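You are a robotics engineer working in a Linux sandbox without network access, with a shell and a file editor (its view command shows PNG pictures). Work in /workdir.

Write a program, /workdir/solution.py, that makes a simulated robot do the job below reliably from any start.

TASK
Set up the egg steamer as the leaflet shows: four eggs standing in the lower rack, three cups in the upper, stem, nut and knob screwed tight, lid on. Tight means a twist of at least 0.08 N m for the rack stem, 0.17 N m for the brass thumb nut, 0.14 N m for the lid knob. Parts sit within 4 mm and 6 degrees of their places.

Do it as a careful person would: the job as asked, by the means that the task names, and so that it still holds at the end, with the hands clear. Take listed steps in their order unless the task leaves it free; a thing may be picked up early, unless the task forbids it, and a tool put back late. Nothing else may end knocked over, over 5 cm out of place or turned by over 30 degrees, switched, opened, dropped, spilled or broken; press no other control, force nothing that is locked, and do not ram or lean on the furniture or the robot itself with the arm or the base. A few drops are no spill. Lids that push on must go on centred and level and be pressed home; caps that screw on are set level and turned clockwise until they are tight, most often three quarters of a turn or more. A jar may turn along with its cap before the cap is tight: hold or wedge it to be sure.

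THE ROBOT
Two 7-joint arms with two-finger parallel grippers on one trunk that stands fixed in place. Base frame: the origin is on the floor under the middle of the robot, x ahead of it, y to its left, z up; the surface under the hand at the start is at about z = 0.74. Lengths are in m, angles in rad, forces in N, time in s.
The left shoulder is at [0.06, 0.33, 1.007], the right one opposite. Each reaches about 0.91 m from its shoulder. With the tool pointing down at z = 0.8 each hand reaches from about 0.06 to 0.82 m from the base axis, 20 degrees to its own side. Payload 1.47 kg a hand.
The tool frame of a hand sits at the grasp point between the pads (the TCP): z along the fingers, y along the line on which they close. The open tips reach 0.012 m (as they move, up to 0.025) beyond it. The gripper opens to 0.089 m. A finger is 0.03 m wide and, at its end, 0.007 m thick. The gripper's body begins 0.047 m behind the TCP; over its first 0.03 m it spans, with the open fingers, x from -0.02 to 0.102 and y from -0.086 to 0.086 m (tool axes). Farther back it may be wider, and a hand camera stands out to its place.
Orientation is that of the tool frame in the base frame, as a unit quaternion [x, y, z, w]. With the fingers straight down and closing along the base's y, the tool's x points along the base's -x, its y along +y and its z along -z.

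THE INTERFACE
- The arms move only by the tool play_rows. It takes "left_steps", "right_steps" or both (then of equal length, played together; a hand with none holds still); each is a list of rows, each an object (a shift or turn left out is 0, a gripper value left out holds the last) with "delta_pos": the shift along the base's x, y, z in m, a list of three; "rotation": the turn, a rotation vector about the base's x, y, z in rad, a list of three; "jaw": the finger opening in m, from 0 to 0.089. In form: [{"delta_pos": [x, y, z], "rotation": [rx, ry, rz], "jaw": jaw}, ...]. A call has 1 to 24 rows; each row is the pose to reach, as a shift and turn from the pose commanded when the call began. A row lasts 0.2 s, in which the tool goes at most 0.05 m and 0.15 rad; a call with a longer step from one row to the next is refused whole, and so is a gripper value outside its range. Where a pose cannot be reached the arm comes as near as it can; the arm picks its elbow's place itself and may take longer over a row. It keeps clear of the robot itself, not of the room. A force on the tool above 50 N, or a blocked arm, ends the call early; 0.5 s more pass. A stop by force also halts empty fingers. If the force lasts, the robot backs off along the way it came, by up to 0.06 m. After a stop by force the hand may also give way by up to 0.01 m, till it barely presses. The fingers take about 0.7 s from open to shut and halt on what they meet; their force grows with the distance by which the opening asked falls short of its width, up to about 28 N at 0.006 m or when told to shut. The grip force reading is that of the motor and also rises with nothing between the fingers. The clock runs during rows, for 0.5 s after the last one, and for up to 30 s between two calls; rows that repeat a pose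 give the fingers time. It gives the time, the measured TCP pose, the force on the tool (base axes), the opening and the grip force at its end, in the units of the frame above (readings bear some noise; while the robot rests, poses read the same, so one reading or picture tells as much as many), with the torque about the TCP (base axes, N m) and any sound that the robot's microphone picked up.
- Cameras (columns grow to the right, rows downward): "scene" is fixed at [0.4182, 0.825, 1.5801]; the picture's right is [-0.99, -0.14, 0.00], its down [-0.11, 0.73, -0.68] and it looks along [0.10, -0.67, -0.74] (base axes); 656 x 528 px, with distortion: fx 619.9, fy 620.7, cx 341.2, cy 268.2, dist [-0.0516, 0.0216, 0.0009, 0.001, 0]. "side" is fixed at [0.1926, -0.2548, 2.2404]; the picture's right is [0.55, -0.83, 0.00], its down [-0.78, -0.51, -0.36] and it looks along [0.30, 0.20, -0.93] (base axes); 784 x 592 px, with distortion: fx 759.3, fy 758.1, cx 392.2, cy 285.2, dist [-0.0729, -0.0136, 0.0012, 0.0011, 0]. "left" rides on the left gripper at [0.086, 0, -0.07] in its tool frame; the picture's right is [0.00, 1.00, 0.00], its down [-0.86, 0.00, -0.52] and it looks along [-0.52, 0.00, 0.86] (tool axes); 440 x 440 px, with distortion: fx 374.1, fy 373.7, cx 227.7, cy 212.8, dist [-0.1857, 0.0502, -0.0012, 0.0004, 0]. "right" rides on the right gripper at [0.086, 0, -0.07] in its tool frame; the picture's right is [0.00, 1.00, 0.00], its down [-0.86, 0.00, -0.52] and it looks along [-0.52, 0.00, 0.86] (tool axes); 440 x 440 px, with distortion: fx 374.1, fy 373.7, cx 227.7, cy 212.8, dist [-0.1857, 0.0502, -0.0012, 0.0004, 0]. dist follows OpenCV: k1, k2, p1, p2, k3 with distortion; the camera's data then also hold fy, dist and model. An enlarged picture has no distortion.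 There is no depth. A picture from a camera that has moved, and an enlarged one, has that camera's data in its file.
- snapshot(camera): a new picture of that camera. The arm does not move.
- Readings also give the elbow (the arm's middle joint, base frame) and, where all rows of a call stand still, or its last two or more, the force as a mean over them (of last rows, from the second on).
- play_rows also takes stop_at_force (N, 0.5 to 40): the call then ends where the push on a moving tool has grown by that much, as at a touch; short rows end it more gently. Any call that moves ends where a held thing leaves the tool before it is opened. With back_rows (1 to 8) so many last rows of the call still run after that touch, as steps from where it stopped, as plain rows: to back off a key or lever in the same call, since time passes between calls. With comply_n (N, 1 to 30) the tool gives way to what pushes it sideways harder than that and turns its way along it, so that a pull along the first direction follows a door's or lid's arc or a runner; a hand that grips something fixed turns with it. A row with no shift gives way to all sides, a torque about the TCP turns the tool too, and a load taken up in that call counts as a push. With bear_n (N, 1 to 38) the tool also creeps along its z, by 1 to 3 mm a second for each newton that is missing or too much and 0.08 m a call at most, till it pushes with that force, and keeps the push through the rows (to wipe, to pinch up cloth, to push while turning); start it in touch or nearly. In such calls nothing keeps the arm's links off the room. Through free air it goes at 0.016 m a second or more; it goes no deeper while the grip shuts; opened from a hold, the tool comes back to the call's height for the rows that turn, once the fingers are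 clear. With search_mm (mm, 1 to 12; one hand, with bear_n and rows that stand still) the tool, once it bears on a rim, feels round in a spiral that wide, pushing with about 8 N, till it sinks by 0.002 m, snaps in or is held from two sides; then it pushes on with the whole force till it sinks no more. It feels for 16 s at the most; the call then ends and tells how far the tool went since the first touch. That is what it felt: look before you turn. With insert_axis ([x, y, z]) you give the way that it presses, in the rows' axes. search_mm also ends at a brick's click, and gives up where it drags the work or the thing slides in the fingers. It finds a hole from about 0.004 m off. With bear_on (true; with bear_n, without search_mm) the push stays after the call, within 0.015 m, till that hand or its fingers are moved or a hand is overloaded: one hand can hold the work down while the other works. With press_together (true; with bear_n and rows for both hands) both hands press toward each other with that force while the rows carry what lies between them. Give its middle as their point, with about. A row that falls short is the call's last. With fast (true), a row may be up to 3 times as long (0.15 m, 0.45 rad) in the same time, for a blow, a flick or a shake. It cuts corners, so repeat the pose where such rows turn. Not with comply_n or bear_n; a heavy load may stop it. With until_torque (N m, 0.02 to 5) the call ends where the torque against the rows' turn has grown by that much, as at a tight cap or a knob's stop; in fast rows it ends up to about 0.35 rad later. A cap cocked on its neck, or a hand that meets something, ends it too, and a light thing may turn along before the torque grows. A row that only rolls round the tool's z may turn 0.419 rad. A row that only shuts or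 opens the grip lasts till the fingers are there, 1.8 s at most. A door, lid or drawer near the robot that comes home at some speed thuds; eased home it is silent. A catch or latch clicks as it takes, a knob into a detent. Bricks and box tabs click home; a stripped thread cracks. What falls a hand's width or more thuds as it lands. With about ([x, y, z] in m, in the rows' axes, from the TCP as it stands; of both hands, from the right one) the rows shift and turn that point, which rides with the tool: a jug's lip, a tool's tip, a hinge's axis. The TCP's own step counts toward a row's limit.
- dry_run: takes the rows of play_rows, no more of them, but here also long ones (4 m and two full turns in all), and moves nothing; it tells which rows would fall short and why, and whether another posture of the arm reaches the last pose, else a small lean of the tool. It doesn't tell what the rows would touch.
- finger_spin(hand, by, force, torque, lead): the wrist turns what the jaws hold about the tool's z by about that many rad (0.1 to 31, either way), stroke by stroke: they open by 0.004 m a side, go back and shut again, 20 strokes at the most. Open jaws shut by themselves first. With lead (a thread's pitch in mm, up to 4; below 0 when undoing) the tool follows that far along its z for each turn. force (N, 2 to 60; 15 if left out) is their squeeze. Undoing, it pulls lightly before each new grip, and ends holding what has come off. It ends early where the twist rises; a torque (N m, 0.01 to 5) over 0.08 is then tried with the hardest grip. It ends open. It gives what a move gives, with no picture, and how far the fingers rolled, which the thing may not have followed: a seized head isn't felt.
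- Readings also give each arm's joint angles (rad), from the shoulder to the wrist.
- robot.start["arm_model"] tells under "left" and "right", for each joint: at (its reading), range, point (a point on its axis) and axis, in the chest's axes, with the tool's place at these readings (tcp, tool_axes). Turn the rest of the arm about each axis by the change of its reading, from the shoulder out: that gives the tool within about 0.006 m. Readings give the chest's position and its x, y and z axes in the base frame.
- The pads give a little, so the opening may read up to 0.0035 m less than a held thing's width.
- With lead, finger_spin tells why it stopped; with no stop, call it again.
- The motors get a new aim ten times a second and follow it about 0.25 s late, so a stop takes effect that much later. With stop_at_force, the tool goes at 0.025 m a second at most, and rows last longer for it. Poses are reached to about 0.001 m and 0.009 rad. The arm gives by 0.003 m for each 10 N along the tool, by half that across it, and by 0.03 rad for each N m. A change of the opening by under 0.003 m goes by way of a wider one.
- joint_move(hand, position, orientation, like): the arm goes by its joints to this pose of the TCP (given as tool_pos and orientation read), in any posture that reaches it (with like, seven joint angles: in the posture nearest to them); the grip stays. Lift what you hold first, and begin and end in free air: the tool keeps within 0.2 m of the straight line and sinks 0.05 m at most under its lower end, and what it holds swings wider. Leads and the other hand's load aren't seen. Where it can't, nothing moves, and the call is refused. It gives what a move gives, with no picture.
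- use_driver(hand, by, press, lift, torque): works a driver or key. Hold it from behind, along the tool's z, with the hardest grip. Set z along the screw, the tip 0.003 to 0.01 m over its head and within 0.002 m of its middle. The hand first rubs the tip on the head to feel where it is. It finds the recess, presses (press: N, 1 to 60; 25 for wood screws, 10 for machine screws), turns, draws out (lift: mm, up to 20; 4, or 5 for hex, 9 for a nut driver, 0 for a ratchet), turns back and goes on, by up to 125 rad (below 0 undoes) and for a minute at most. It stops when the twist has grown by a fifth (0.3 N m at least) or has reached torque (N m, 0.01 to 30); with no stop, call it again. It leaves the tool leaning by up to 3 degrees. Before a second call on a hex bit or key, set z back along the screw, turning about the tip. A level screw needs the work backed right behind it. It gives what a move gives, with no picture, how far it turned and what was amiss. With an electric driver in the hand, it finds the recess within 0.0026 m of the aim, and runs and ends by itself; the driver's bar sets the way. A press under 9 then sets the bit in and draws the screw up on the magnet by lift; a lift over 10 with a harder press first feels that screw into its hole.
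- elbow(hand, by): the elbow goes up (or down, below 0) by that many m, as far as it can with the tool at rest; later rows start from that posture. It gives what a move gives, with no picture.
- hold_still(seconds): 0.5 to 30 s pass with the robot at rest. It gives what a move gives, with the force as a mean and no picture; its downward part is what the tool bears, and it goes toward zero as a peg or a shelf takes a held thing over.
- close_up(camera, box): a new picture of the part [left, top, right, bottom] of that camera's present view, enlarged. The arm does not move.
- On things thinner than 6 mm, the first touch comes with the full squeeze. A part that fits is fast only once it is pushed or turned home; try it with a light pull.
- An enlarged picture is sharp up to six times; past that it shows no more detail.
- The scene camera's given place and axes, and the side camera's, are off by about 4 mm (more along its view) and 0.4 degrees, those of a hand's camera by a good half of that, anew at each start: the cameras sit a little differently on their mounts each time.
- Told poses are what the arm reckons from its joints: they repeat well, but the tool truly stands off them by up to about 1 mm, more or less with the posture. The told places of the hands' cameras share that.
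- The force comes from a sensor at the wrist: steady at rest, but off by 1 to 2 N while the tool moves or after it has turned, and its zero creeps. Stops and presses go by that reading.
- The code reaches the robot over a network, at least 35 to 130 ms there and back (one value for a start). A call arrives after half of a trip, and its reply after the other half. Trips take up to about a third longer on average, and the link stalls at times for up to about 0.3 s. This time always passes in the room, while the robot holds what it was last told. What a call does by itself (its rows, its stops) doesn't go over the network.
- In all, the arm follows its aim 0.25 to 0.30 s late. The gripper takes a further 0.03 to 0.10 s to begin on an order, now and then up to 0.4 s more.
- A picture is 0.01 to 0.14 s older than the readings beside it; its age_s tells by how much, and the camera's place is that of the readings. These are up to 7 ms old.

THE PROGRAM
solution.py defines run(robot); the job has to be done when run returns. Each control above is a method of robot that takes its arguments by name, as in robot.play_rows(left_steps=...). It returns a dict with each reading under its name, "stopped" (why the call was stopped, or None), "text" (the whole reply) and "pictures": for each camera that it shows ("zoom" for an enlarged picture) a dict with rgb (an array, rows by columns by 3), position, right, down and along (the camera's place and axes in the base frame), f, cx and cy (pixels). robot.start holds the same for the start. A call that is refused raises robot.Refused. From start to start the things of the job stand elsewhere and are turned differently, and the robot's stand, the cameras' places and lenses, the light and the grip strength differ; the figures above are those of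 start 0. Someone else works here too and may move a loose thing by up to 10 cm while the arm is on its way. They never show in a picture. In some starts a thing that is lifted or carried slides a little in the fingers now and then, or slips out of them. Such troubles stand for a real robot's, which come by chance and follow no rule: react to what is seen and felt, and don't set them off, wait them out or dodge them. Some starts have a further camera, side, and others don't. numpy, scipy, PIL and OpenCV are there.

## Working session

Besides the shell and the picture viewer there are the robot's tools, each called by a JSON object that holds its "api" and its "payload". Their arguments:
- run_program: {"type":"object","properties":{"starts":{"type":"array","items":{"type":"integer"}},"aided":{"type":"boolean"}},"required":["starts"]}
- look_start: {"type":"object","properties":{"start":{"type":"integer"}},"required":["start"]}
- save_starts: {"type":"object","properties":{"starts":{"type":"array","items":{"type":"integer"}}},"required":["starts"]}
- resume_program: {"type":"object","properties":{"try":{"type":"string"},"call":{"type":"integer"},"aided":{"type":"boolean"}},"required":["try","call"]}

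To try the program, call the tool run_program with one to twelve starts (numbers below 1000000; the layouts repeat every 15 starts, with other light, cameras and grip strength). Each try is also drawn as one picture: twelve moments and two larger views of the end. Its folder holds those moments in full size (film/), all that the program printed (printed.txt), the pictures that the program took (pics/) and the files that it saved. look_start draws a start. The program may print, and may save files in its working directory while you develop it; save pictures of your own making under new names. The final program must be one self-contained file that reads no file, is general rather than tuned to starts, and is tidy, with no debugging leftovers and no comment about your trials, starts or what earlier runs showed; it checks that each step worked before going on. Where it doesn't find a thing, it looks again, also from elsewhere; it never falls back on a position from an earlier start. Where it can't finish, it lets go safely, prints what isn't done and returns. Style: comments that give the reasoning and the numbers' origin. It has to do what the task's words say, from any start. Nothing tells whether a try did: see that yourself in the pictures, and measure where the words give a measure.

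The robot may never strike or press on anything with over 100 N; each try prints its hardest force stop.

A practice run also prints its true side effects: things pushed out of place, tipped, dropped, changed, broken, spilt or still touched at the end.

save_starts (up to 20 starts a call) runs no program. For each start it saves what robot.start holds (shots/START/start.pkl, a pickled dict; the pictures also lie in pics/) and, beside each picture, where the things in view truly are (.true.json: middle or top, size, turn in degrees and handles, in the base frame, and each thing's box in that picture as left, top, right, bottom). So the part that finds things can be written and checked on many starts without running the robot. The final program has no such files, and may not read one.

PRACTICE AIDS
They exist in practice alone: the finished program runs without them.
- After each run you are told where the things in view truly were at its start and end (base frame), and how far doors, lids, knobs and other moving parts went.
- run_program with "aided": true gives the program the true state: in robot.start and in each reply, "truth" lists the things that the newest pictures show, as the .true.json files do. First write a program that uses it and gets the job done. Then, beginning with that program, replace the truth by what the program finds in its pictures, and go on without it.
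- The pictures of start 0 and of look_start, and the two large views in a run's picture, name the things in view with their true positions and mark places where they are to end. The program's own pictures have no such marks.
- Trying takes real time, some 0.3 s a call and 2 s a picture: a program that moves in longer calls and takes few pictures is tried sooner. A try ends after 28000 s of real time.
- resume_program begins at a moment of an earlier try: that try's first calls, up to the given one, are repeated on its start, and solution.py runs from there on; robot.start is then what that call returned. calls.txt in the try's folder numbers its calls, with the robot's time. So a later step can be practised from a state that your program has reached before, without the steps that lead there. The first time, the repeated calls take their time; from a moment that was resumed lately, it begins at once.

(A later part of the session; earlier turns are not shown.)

{"api": "run_program", "payload": {"starts": [52,53,54,55,56,58]}}

```text
start 52: the program ran to its end; ended at 1037 s after 514 calls; force stops 0; side effects: none; picture: runs/035_start52/film.png
truly, at the start (base frame, m): steamer pot middle [0.62, 0.03, 0.766], turned -96.0 degrees; egg rack middle [0.576, 0.378, 0.769], turned -90.0 degrees; steamer ring middle [0.718, -0.187, 0.783], turned -90.0 degrees; cup rack middle [0.724, 0.242, 0.752], turned -90.0 degrees; glass steamer lid middle [0.583, -0.312, 0.765], turned -90.0 degrees; brown hen egg middle [0.434, 0.277, 0.768], turned -123.0 degrees; brown hen egg middle [0.396, 0.074, 0.768], turned -66.0 degrees; brown hen egg middle [0.757, 0.505, 0.768], turned 83.0 degrees; brown hen egg middle [0.423, 0.207, 0.768], turned 85.0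 degrees; poaching cup middle [0.725, 0.376, 0.756], turned -110.0 degrees; poaching cup middle [0.85, 0.406, 0.752], turned 32.0 degrees; poaching cup middle [0.421, -0.185, 0.752], turned -10.0 degrees; rack stem middle [0.775, -0.355, 0.782], turned -90.0 degrees; brass thumb nut middle [0.881, -0.334, 0.746], turned -4.0 degrees; lid knob middle [0.926, -0.388, 0.753], turned -70.0 degrees
truly, at the end (base frame, m): steamer pot middle [0.619, 0.03, 0.766], turned -96.0 degrees; egg rack middle [0.619, 0.03, 0.77], turned -96.0 degrees; steamer ring middle [0.619, 0.03, 0.825], turned -66.0 degrees; cup rack middle [0.619, 0.03, 0.845], turned -97.0 degrees; glass steamer lid middle [0.618, 0.03, 0.879], turned -50.0 degrees; brown hen egg middle [0.579, -0.001, 0.778], turned 129.0 degrees; brown hen egg middle [0.659, 0.062, 0.778], turned 9.0 degrees; brown hen egg middle [0.65, -0.01, 0.778], turned 127.0 degrees; brown hen egg middle [0.587, 0.07, 0.778], turned -111.0 degrees; poaching cup middle [0.6, 0.074, 0.837], turned -178.0 degrees; poaching cup middle [0.589, -0.009, 0.837], turned 84.0 degrees; poaching cup middle [0.669, 0.024, 0.837], turned 43.0 degrees; rack stem middle [0.619, 0.03, 0.824], turned -51.0 degrees; brass thumb nut middle [0.619, 0.03, 0.86], turned 29.0 degrees; lid knob middle [0.618, 0.03, 0.902], turned -100.0 degrees; grey egg tray middle [0.65, 0.31, 0.748], turned -90.0 degrees
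The steamer is set up.

start 53: the program ran to its end; ended at 1086 s after 523 calls; force stops 0; side effects: none; picture: runs/035_start53/film.png
truly, at the start (base frame, m): steamer pot middle [0.65, 0.03, 0.766], turned -90.0 degrees; egg rack middle [0.572, 0.433, 0.769], turned -178.0 degrees; steamer ring middle [0.718, -0.187, 0.783], turned -90.0 degrees; cup rack middle [0.724, 0.242, 0.752], turned -90.0 degrees; glass steamer lid middle [0.583, -0.312, 0.765], turned -90.0 degrees; brown hen egg middle [0.395, 0.182, 0.768], turned 76.0 degrees; brown hen egg middle [0.42, 0.253, 0.768], turned 13.0 degrees; brown hen egg middle [0.596, 0.254, 0.775], turned -90.0 degrees; brown hen egg middle [0.46, -0.021, 0.768], turned 89.0 degrees; poaching cup middle [0.926, 0.348, 0.752], turned -61.0 degrees; poaching cup middle [0.735, 0.396, 0.756], turned -34.0 degrees; poaching cup middle [0.405, -0.171, 0.752], turned 93.0 degrees; rack stem middle [0.775, -0.355, 0.782], turned -90.0 degrees; brass thumb nut middle [0.889, -0.313, 0.746], turned 136.0 degrees; lid knob middle [0.718, -0.439, 0.753], turned 81.0 degrees; grey lid tray middle [0.65, -0.25, 0.747], turned -90.0 degrees
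truly, at the end (base frame, m): steamer pot middle [0.65, 0.03, 0.766], turned -90.0 degrees; egg rack middle [0.651, 0.03, 0.77], turned -175.0 degrees; steamer ring middle [0.649, 0.03, 0.825], turned -90.0 degrees; cup rack middle [0.651, 0.03, 0.845], turned -90.0 degrees; glass steamer lid middle [0.649, 0.029, 0.879], turned -64.0 degrees; brown hen egg middle [0.618, -0.009, 0.778], turned 20.0 degrees; brown hen egg middle [0.69, -0.003, 0.778], turned -70.0 degrees; brown hen egg middle [0.612, 0.062, 0.778], turned 50.0 degrees; brown hen egg middle [0.684, 0.069, 0.778], turned -176.0 degrees; poaching cup middle [0.627, -0.013, 0.837], turned -61.0 degrees; poaching cup middle [0.627, 0.073, 0.837], turned -93.0 degrees; poaching cup middle [0.7, 0.029, 0.837], turned 152.0 degrees; rack stem middle [0.651, 0.03, 0.824], turned -55.0 degrees; brass thumb nut middle [0.651, 0.03, 0.86], turned 164.0 degrees; lid knob middle [0.649, 0.029, 0.902], turned -173.0 degrees; grey egg tray middle [0.65, 0.31, 0.748], turned -90.0 degrees
The steamer is set up.

start 54: the program ran to its end; ended at 1250 s after 638 calls; force stops 0; side effects: none; picture: runs/035_start54/film.png
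truly, at the start (base frame, m): steamer pot middle [0.65, -0.02, 0.766], turned -90.0 degrees; egg rack middle [0.576, 0.328, 0.769], turned -90.0 degrees; steamer ring middle [0.718, -0.237, 0.783], turned -90.0 degrees; cup rack middle [0.724, 0.192, 0.752], turned -90.0 degrees; glass steamer lid middle [0.583, -0.362, 0.765], turned -90.0 degrees; brown hen egg middle [0.428, -0.036, 0.768], turned 114.0 degrees; brown hen egg middle [0.528, 0.136, 0.775], turned -90.0 degrees; brown hen egg middle [0.396, 0.237, 0.768], turned 116.0 degrees; brown hen egg middle [0.596, 0.136, 0.775], turned -90.0 degrees; poaching cup middle [0.706, 0.38, 0.756], turned -90.0 degrees; poaching cup middle [0.898, 0.313, 0.752], turned 57.0 degrees; poaching cup middle [0.563, -0.169, 0.756], turned -54.0 degrees; rack stem middle [0.775, -0.405, 0.782], turned -90.0 degrees; brass thumb nut middle [0.87, -0.46, 0.746], turned 13.0 degrees; lid knob middle [0.717, -0.396, 0.757], turned -35.0 degrees; grey egg tray middle [0.65, 0.26, 0.748], turned -90.0 degrees
truly, at the end (base frame, m): steamer pot middle [0.65, -0.02, 0.766], turned -90.0 degrees; egg rack middle [0.652, -0.021, 0.77], turned -91.0 degrees; steamer ring middle [0.65, -0.019, 0.825], turned -76.0 degrees; cup rack middle [0.652, -0.021, 0.845], turned -90.0 degrees; glass steamer lid middle [0.651, -0.02, 0.879], turned -99.0 degrees; brown hen egg middle [0.615, -0.056, 0.778], turned -47.0 degrees; brown hen egg middle [0.617, 0.016, 0.778], turned 60.0 degrees; brown hen egg middle [0.687, -0.058, 0.778], turned 10.0 degrees; brown hen egg middle [0.689, 0.014, 0.778], turned -16.0 degrees; poaching cup middle [0.628, 0.02, 0.837], turned -150.0 degrees; poaching cup middle [0.629, -0.064, 0.837],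 turned 148.0 degrees; poaching cup middle [0.702, -0.021, 0.837], turned -68.0 degrees; rack stem middle [0.652, -0.021, 0.824], turned -62.0 degrees; brass thumb nut middle [0.652, -0.021, 0.86], turned 5.0 degrees; lid knob middle [0.651, -0.02, 0.902], turned -40.0 degrees; grey lid tray middle [0.65, -0.3, 0.747], turned -90.0 degrees
Trying again: the egg rack has moved
Trying again: the egg rack isn't where it was
Trying again: the egg isn't where it was
Trying again: the egg isn't where it was
The steamer is set up.

start 55: the program ran to its end; ended at 539 s after 257 calls; force stops 0; side effects: none; picture: runs/035_start55/film.png
truly, at the start (base frame, m): steamer pot middle [0.657, -0.017, 0.766], turned -92.0 degrees; egg rack middle [0.524, 0.385, 0.768], turned 177.0 degrees; steamer ring middle [0.714, -0.231, 0.783], turned -91.0 degrees; cup rack middle [0.724, 0.192, 0.752], turned -90.0 degrees; glass steamer lid middle [0.577, -0.354, 0.765], turned -91.0 degrees; brown hen egg middle [0.387, 0.156, 0.768], turned 177.0 degrees; brown hen egg middle [0.528, 0.136, 0.775], turned -90.0 degrees; brown hen egg middle [0.593, 0.252, 0.772], turned -16.0 degrees; brown hen egg middle [0.468, -0.059, 0.768], turned -155.0 degrees; poaching cup middle [0.706, 0.38, 0.756], turned -90.0 degrees; poaching cup middle [0.843, 0.485, 0.752], turned 2.0 degrees; poaching cup middle [0.545, -0.211, 0.756], turned -25.0 degrees; rack stem middle [0.769, -0.4, 0.782], turned -91.0 degrees; brass thumb nut middle [0.822, -0.498, 0.746], turned -14.0 degrees; lid knob middle [0.832, -0.443, 0.755], turned 0.0 degrees; grey lid tray middle [0.645, -0.293, 0.747], turned -91.0 degrees
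truly, at the end (base frame, m): steamer pot middle [0.657, -0.017, 0.766], turned -92.0 degrees; egg rack middle [0.657, -0.017, 0.77], turned 176.0 degrees; steamer ring middle [0.714, -0.231, 0.783], turned -91.0 degrees; cup rack middle [0.724, 0.192, 0.752], turned -90.0 degrees; glass steamer lid middle [0.577, -0.354, 0.765], turned -91.0 degrees; brown hen egg middle [0.323, 0.165, 0.762], turned -24.0 degrees; brown hen egg middle [0.623, 0.021, 0.778], turned 41.0 degrees; brown hen egg middle [0.618, -0.051, 0.778], turned -106.0 degrees; brown hen egg middle [0.695, 0.016, 0.778], turned -39.0 degrees; poaching cup middle [0.706, 0.38, 0.756], turned -90.0 degrees; poaching cup middle [0.843, 0.485, 0.752], turned 2.0 degrees; poaching cup middle [0.545, -0.211, 0.756], turned -25.0 degrees; rack stem middle [0.657, -0.017, 0.824], turned -65.0 degrees; brass thumb nut middle [0.822, -0.498, 0.746], turned -14.0 degrees; lid knob middle [0.832, -0.443, 0.755], turned 0.0 degrees; grey lid tray middle [0.645, -0.293, 0.747], turned -91.0 degrees
Trying again: the egg has moved
Trying again: the egg isn't where it was
Stopped, as the egg is nowhere to be seen. Not done: 1 cup rack to be put in place; 1 ring to be put in place; 1 lid to be put in place; 3 cup to be put in place; 1 egg to be put in place; 1 nut to be put in place; 1 knob to be put in place; the nut to be screwed tight; the knob to be screwed tight

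start 56: the program ran to its end; ended at 1103 s after 543 calls; force stops 0; side effects: none; picture: runs/035_start56/film.png
truly, at the start (base frame, m): steamer pot middle [0.643, 0.028, 0.766], turned -88.0 degrees; egg rack middle [0.481, 0.399, 0.768], turned -118.0 degrees; steamer ring middle [0.718, -0.187, 0.783], turned -90.0 degrees; cup rack middle [0.724, 0.242, 0.752], turned -90.0 degrees; glass steamer lid middle [0.583, -0.312, 0.765], turned -90.0 degrees; brown hen egg middle [0.651, 0.374, 0.772], turned -114.0 degrees; brown hen egg middle [0.413, 0.219, 0.761], turned -84.0 degrees; brown hen egg middle [0.441, 0.149, 0.768], turned 1.0 degrees; brown hen egg middle [0.445, 0.072, 0.768], turned 56.0 degrees; poaching cup middle [0.928, 0.375, 0.752], turned 161.0 degrees; poaching cup middle [0.732, 0.435, 0.756], turned 65.0 degrees; poaching cup middle [0.539, -0.143, 0.756], turned -38.0 degrees; rack stem middle [0.775, -0.355, 0.782], turned -90.0 degrees; brass thumb nut middle [0.646, -0.452, 0.746], turned 158.0 degrees; lid knob middle [0.895, -0.37, 0.753], turned -164.0 degrees; grey lid tray middle [0.65, -0.25, 0.747], turned -90.0 degrees
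truly, at the end (base frame, m): steamer pot middle [0.643, 0.028, 0.766], turned -89.0 degrees; egg rack middle [0.643, 0.028, 0.77], turned -179.0 degrees; steamer ring middle [0.643, 0.03, 0.825], turned -89.0 degrees; cup rack middle [0.644, 0.028, 0.845], turned -88.0 degrees; glass steamer lid middle [0.642, 0.03, 0.879], turned -73.0 degrees; brown hen egg middle [0.606, 0.064, 0.778], turned 35.0 degrees; brown hen egg middle [0.608, -0.009, 0.778], turned 106.0 degrees; brown hen egg middle [0.678, 0.065, 0.778], turned 76.0 degrees; poaching cup middle [0.621, -0.016, 0.837], turned 149.0 degrees; poaching cup middle [0.619, 0.069, 0.837], turned -8.0 degrees; poaching cup middle [0.694, 0.03, 0.837], turned 8.0 degrees; rack stem middle [0.643, 0.028, 0.824], turned -59.0 degrees; brass thumb nut middle [0.643, 0.028, 0.86], turned -150.0 degrees; lid knob middle [0.642, 0.03, 0.902], turned -128.0 degrees; grey egg tray middle [0.65, 0.311, 0.748], turned -90.0 degrees; grey lid tray middle [0.65, -0.25, 0.747], turned -90.0 degrees
The steamer is set up.

start 58: the program ran to its end; ended at 980 s after 509 calls; force stops 0; side effects: none; picture: runs/035_start58/film.png
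truly, at the start (base frame, m): steamer pot middle [0.643, 0.031, 0.766], turned -92.0 degrees; egg rack middle [0.544, 0.434, 0.768], turned 176.0 degrees; steamer ring middle [0.718, -0.187, 0.783], turned -90.0 degrees; cup rack middle [0.724, 0.242, 0.752], turned -90.0 degrees; glass steamer lid middle [0.583, -0.312, 0.765], turned -90.0 degrees; brown hen egg middle [0.506, 0.22, 0.772], turned 100.0 degrees; brown hen egg middle [0.419, 0.142, 0.768], turned 30.0 degrees; brown hen egg middle [0.596, 0.254, 0.775], turned -90.0 degrees; brown hen egg middle [0.421, -0.008, 0.768], turned 2.0 degrees; poaching cup middle [0.756, 0.43, 0.756], turned 81.0 degrees; poaching cup middle [0.919, 0.367, 0.752], turned -80.0 degrees; poaching cup middle [0.533, -0.163, 0.756], turned -26.0 degrees; rack stem middle [0.775, -0.355, 0.782], turned -90.0 degrees; brass thumb nut middle [0.848, -0.232, 0.746], turned 74.0 degrees; lid knob middle [0.885, -0.315, 0.753], turned 49.0 degrees; grey egg tray middle [0.65, 0.31, 0.748], turned -90.0 degrees
truly, at the end (base frame, m): steamer pot middle [0.643, 0.031, 0.766], turned -92.0 degrees; steamer ring middle [0.642, 0.03, 0.825], turned -77.0 degrees; cup rack middle [0.642, 0.03, 0.845], turned -92.0 degrees; glass steamer lid middle [0.642, 0.03, 0.879], turned -74.0 degrees; brown hen egg middle [0.675, -0.008, 0.778], turned 11.0 degrees; brown hen egg middle [0.609, 0.069, 0.778], turned 41.0 degrees; brown hen egg middle [0.681, 0.064, 0.778], turned 88.0 degrees; poaching cup middle [0.62, 0.072, 0.837], turned 4.0 degrees; poaching cup middle [0.616, -0.012, 0.837], turned 98.0 degrees; poaching cup middle [0.692, 0.028, 0.837], turned 16.0 degrees; rack stem middle [0.642, 0.03, 0.824], turned -64.0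 degrees; brass thumb nut middle [0.642, 0.03, 0.86], turned 81.0 degrees; lid knob middle [0.642, 0.03, 0.902], turned 80.0 degrees; grey egg tray middle [0.65, 0.31, 0.748], turned -90.0 degrees; grey lid tray middle [0.65, -0.25, 0.747], turned -90.0 degrees; striped cloth middle [0.702, -0.545, 0.763], its own corners [[0.692, -0.491, 0.749], [0.614, -0.526, 0.741], [0.706, -0.596, 0.741], [0.812, -0.494, 0.741]], 22% lying open
The steamer is set up.
```

```bash
cd /workdir; cmp solution.py dev/snap/final_035.py && echo same; python3 - <<'E'
import cv2, numpy as np, glob
rows=[]
for s in (55,56,58):
    F=sorted(glob.glob(f'runs/035_start{s}/film/*.png')); print(s,len(F),[f.split('/')[-1] for f in F[-3:]])
    idx=(9,10,len(F)-1) if s==55 else (4,5,len(F)-1)
    rows.append(np.hstack([cv2.resize(cv2.imread(F[min(i,len(F)-1)]),(600,450)) for i in idx]))
cv2.imwrite('/tmp/m.png',np.vstack(rows))
E
```

```text
same
55 12 ['09_346s.png', '10_438s.png', '11_539s.png']
56 12 ['09_833s.png', '10_978s.png', '11_1103s.png']
58 12 ['09_783s.png', '10_870s.png', '11_980s.png']
```

View /tmp/m.png

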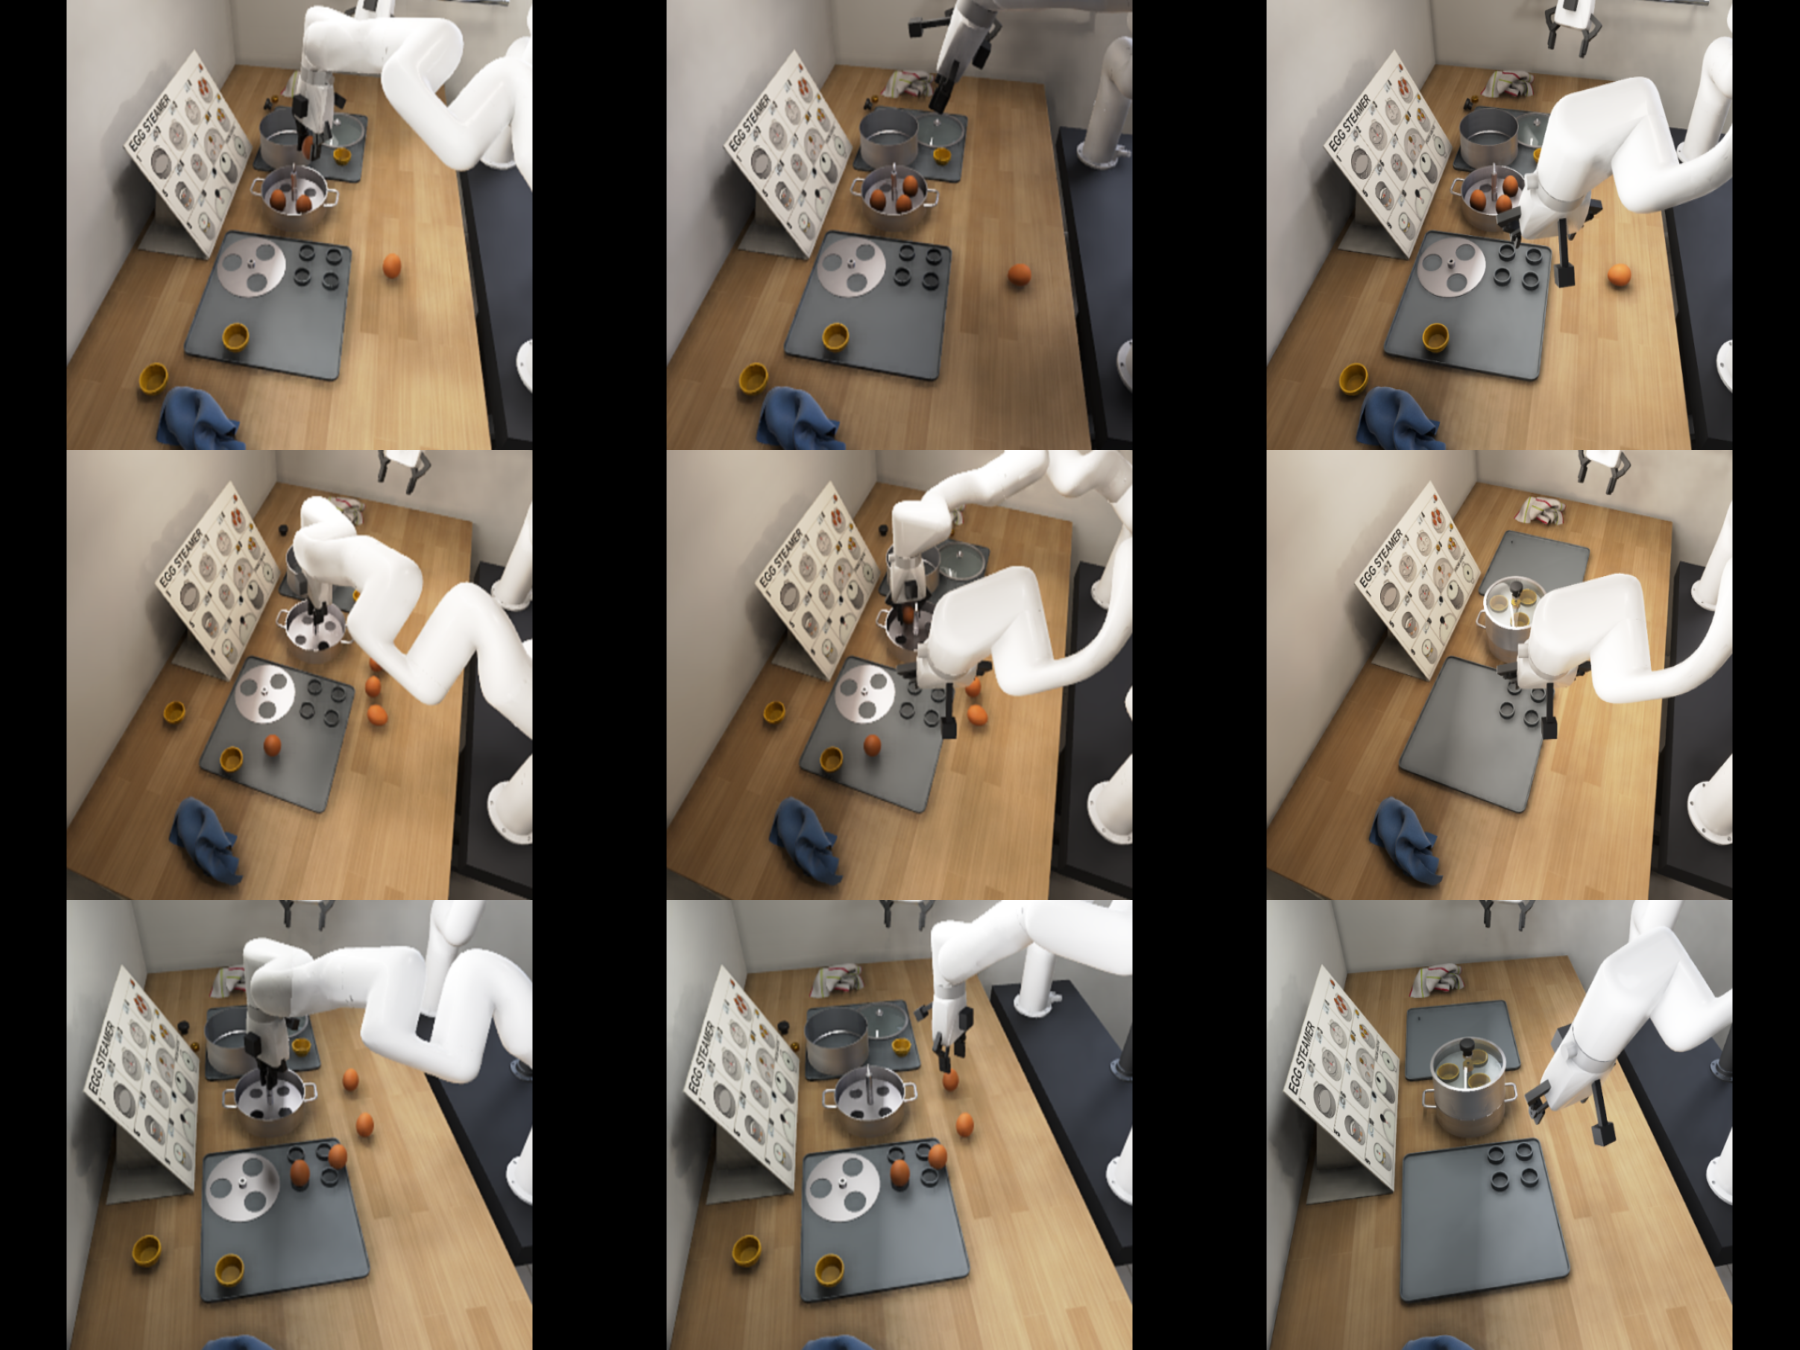

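```bash
cd /workdir; sed -n 1,22p dev/src/25_scene.py | cut -c1-150; sed -n 112,142p dev/src/25_scene.py | cut -c1-150; grep -n -A22 "def suspects" dev/src/25_scene.py | cut -c1-150
```

```text
# ---------------------------------------------------------------------------------------------------------------
# The table: what stands on it, and how high things reach over each spot.
# ---------------------------------------------------------------------------------------------------------------

AREA = np.array([[0.2, -0.78], [1.08, 0.78]])  # all that the arms can reach of the table
HALF_WIDTH = 0.62  # the wall stands 0.70 m to the side of the pot, and a rail runs 0.07 m before it at the wrist's height
CELL = 1.5 * MM
MARGINS = np.array([1.5, 3, 4.5, 6, 9, 12, 16.5, 21]) * MM  # kept to the sides, and with each of them, above:
HEADROOMS = np.array([1, 1, 1, 4, 6, 9, 12, 18]) * MM
FOUND, SURE = 0.4, 0.55  # parts score 0.5 to 0.9 where they are, and wood, trays and cloth up to 0.3
NEEDED = {POT: 1, EGG_RACK: 1, CUP_RACK: 1, RING: 1, LID: 1, CUP: 3, EGG: 4, NUT: 1, KNOB: 1, STEM: 1}


def cells(points):
    index = ((points[..., :2] - AREA[0]) / CELL).round().astype(int)
    index = np.clip(index, 0, ((AREA[1] - AREA[0]) / CELL).astype(int))
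    return index[..., 0], index[..., 1]


def disc(radius):
    return cv2.getStructuringElement(cv2.MORPH_ELLIPSE, (2 * round(radius / CELL) + 1,) * 2)

            tint = view.tint(shape.tint, view.colours) * (view.blocked == 0)
            if shape is STEM and not tilt:  # grey like the trays and seen nearly end on, but it glints
                tint = tint * view.specks(5 * size)
            tinted = np.maximum(tinted, (cv2.GaussianBlur(tint, (0, 0), 0.4 * size) * (view.blocked == 0))[index])
        return tinted

    def spots(self, shape, views, count, near=None, lying=False):
        """The `count` likeliest poses of the part, by its outline and by its colour if it has one: anywhere, or within
        16 cm of a point."""
        step = 2.5 * MM if shape.radius < 0.03 else 5 * MM if shape.radius < 0.1 else 10 * MM
        low, high = AREA if near is None else np.clip(near[:2] + [[-0.16], [0.16]], *AREA)
        places = grid(np.arange(low[0], high[0], step), np.arange(low[1], high[1], step), [0.0])
        places = places[~self.taken(shape, places)]
        scores, ways = np.zeros(len(places)), np.zeros((len(places), 2))
        for tilt in [0.0, *shape.rests] if lying else [0.0]:
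            tinted = self.tinted(shape, views, places, tilt)
            these = np.flatnonzero(tinted > 0.4)
            for heading in shape.headings(tilt):
                score = self.scan(shape, views, places[these], step, tilt, heading) * tinted[these]
                ways[these[score > scores[these]]] = tilt, heading
                scores[these] = np.maximum(scores[these], score)
        found = []
        while len(found) < count and scores.any():
            best = scores.argmax()
            found.append(self.resting(shape, places[best], *ways[best]))
            scores[np.linalg.norm(places - places[best], axis=1) < max(0.02, 0.4 * shape.radius)] = 0
        return found

    def standing(self, shape, pose, views, others=(), slack=6 * MM):
        """Fits a part that stands within `slack` of the pose, and tilted as that is."""
        self.check_in()
211:    def suspects(self, shape, views, near=None):
212-        """What may be a missing part, standing or fallen, the likeliest first."""
213-        self.take_in(views, {EGG_HOLDER: 4})  # those that the eggs hid would pass for the knob
214-        spots = self.spots(shape, [view.without(self.things) for view in views], 8, near, lying=True)
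215-        return ranked(self.posed(shape, pose, views, self.things) for pose in spots)
216-
217-    def dropped(self, shape, views, place):
218-        """The same for a part that may have landed on the steamer: at any tilt, and from 40 mm below its place, as in a
219-        hole, to 24 mm above, as on a stud. The steamer's own edges would pass for it, and are left out."""
220-        views = [view.without(self.things) for view in views]
221-        step, half, tilts = (3 * MM, 0.08, (25, 45)) if shape.radius < 0.05 else (4 * MM, 0.048, (7, 15, 25))
222-        shifts = grid(span(half, step), span(half, step), place[2] - TABLE + np.arange(-40, 25, 8) * MM)
223-        shifts = shifts[np.linalg.norm(shifts[:, :2], axis=1) <= half]
224-        found = []
225-        for tilt in 0.0, *np.radians(tilts), *shape.rests:
226-            poses = [self.resting(shape, place, tilt, heading) for heading in shape.headings(tilt)]
227-            scores = np.array([match(shape, pose, shifts, views, step, plain=True) for pose in poses])
228-            for _ in range(5):
229-                k, best = np.unravel_index(scores.argmax(), scores.shape)
230-                scores[:, np.linalg.norm(shifts - shifts[best], axis=1) < 0.012] = -1
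231-                pose = fit(shape, poses[k].shifted(shifts[best]), views, (4, 4, 4, 10, 10, 10), self.things, plain=True).pose
232-                found.append(self.standing(shape, pose, views, self.things, 2 * MM))
233-        for thing in found:
```

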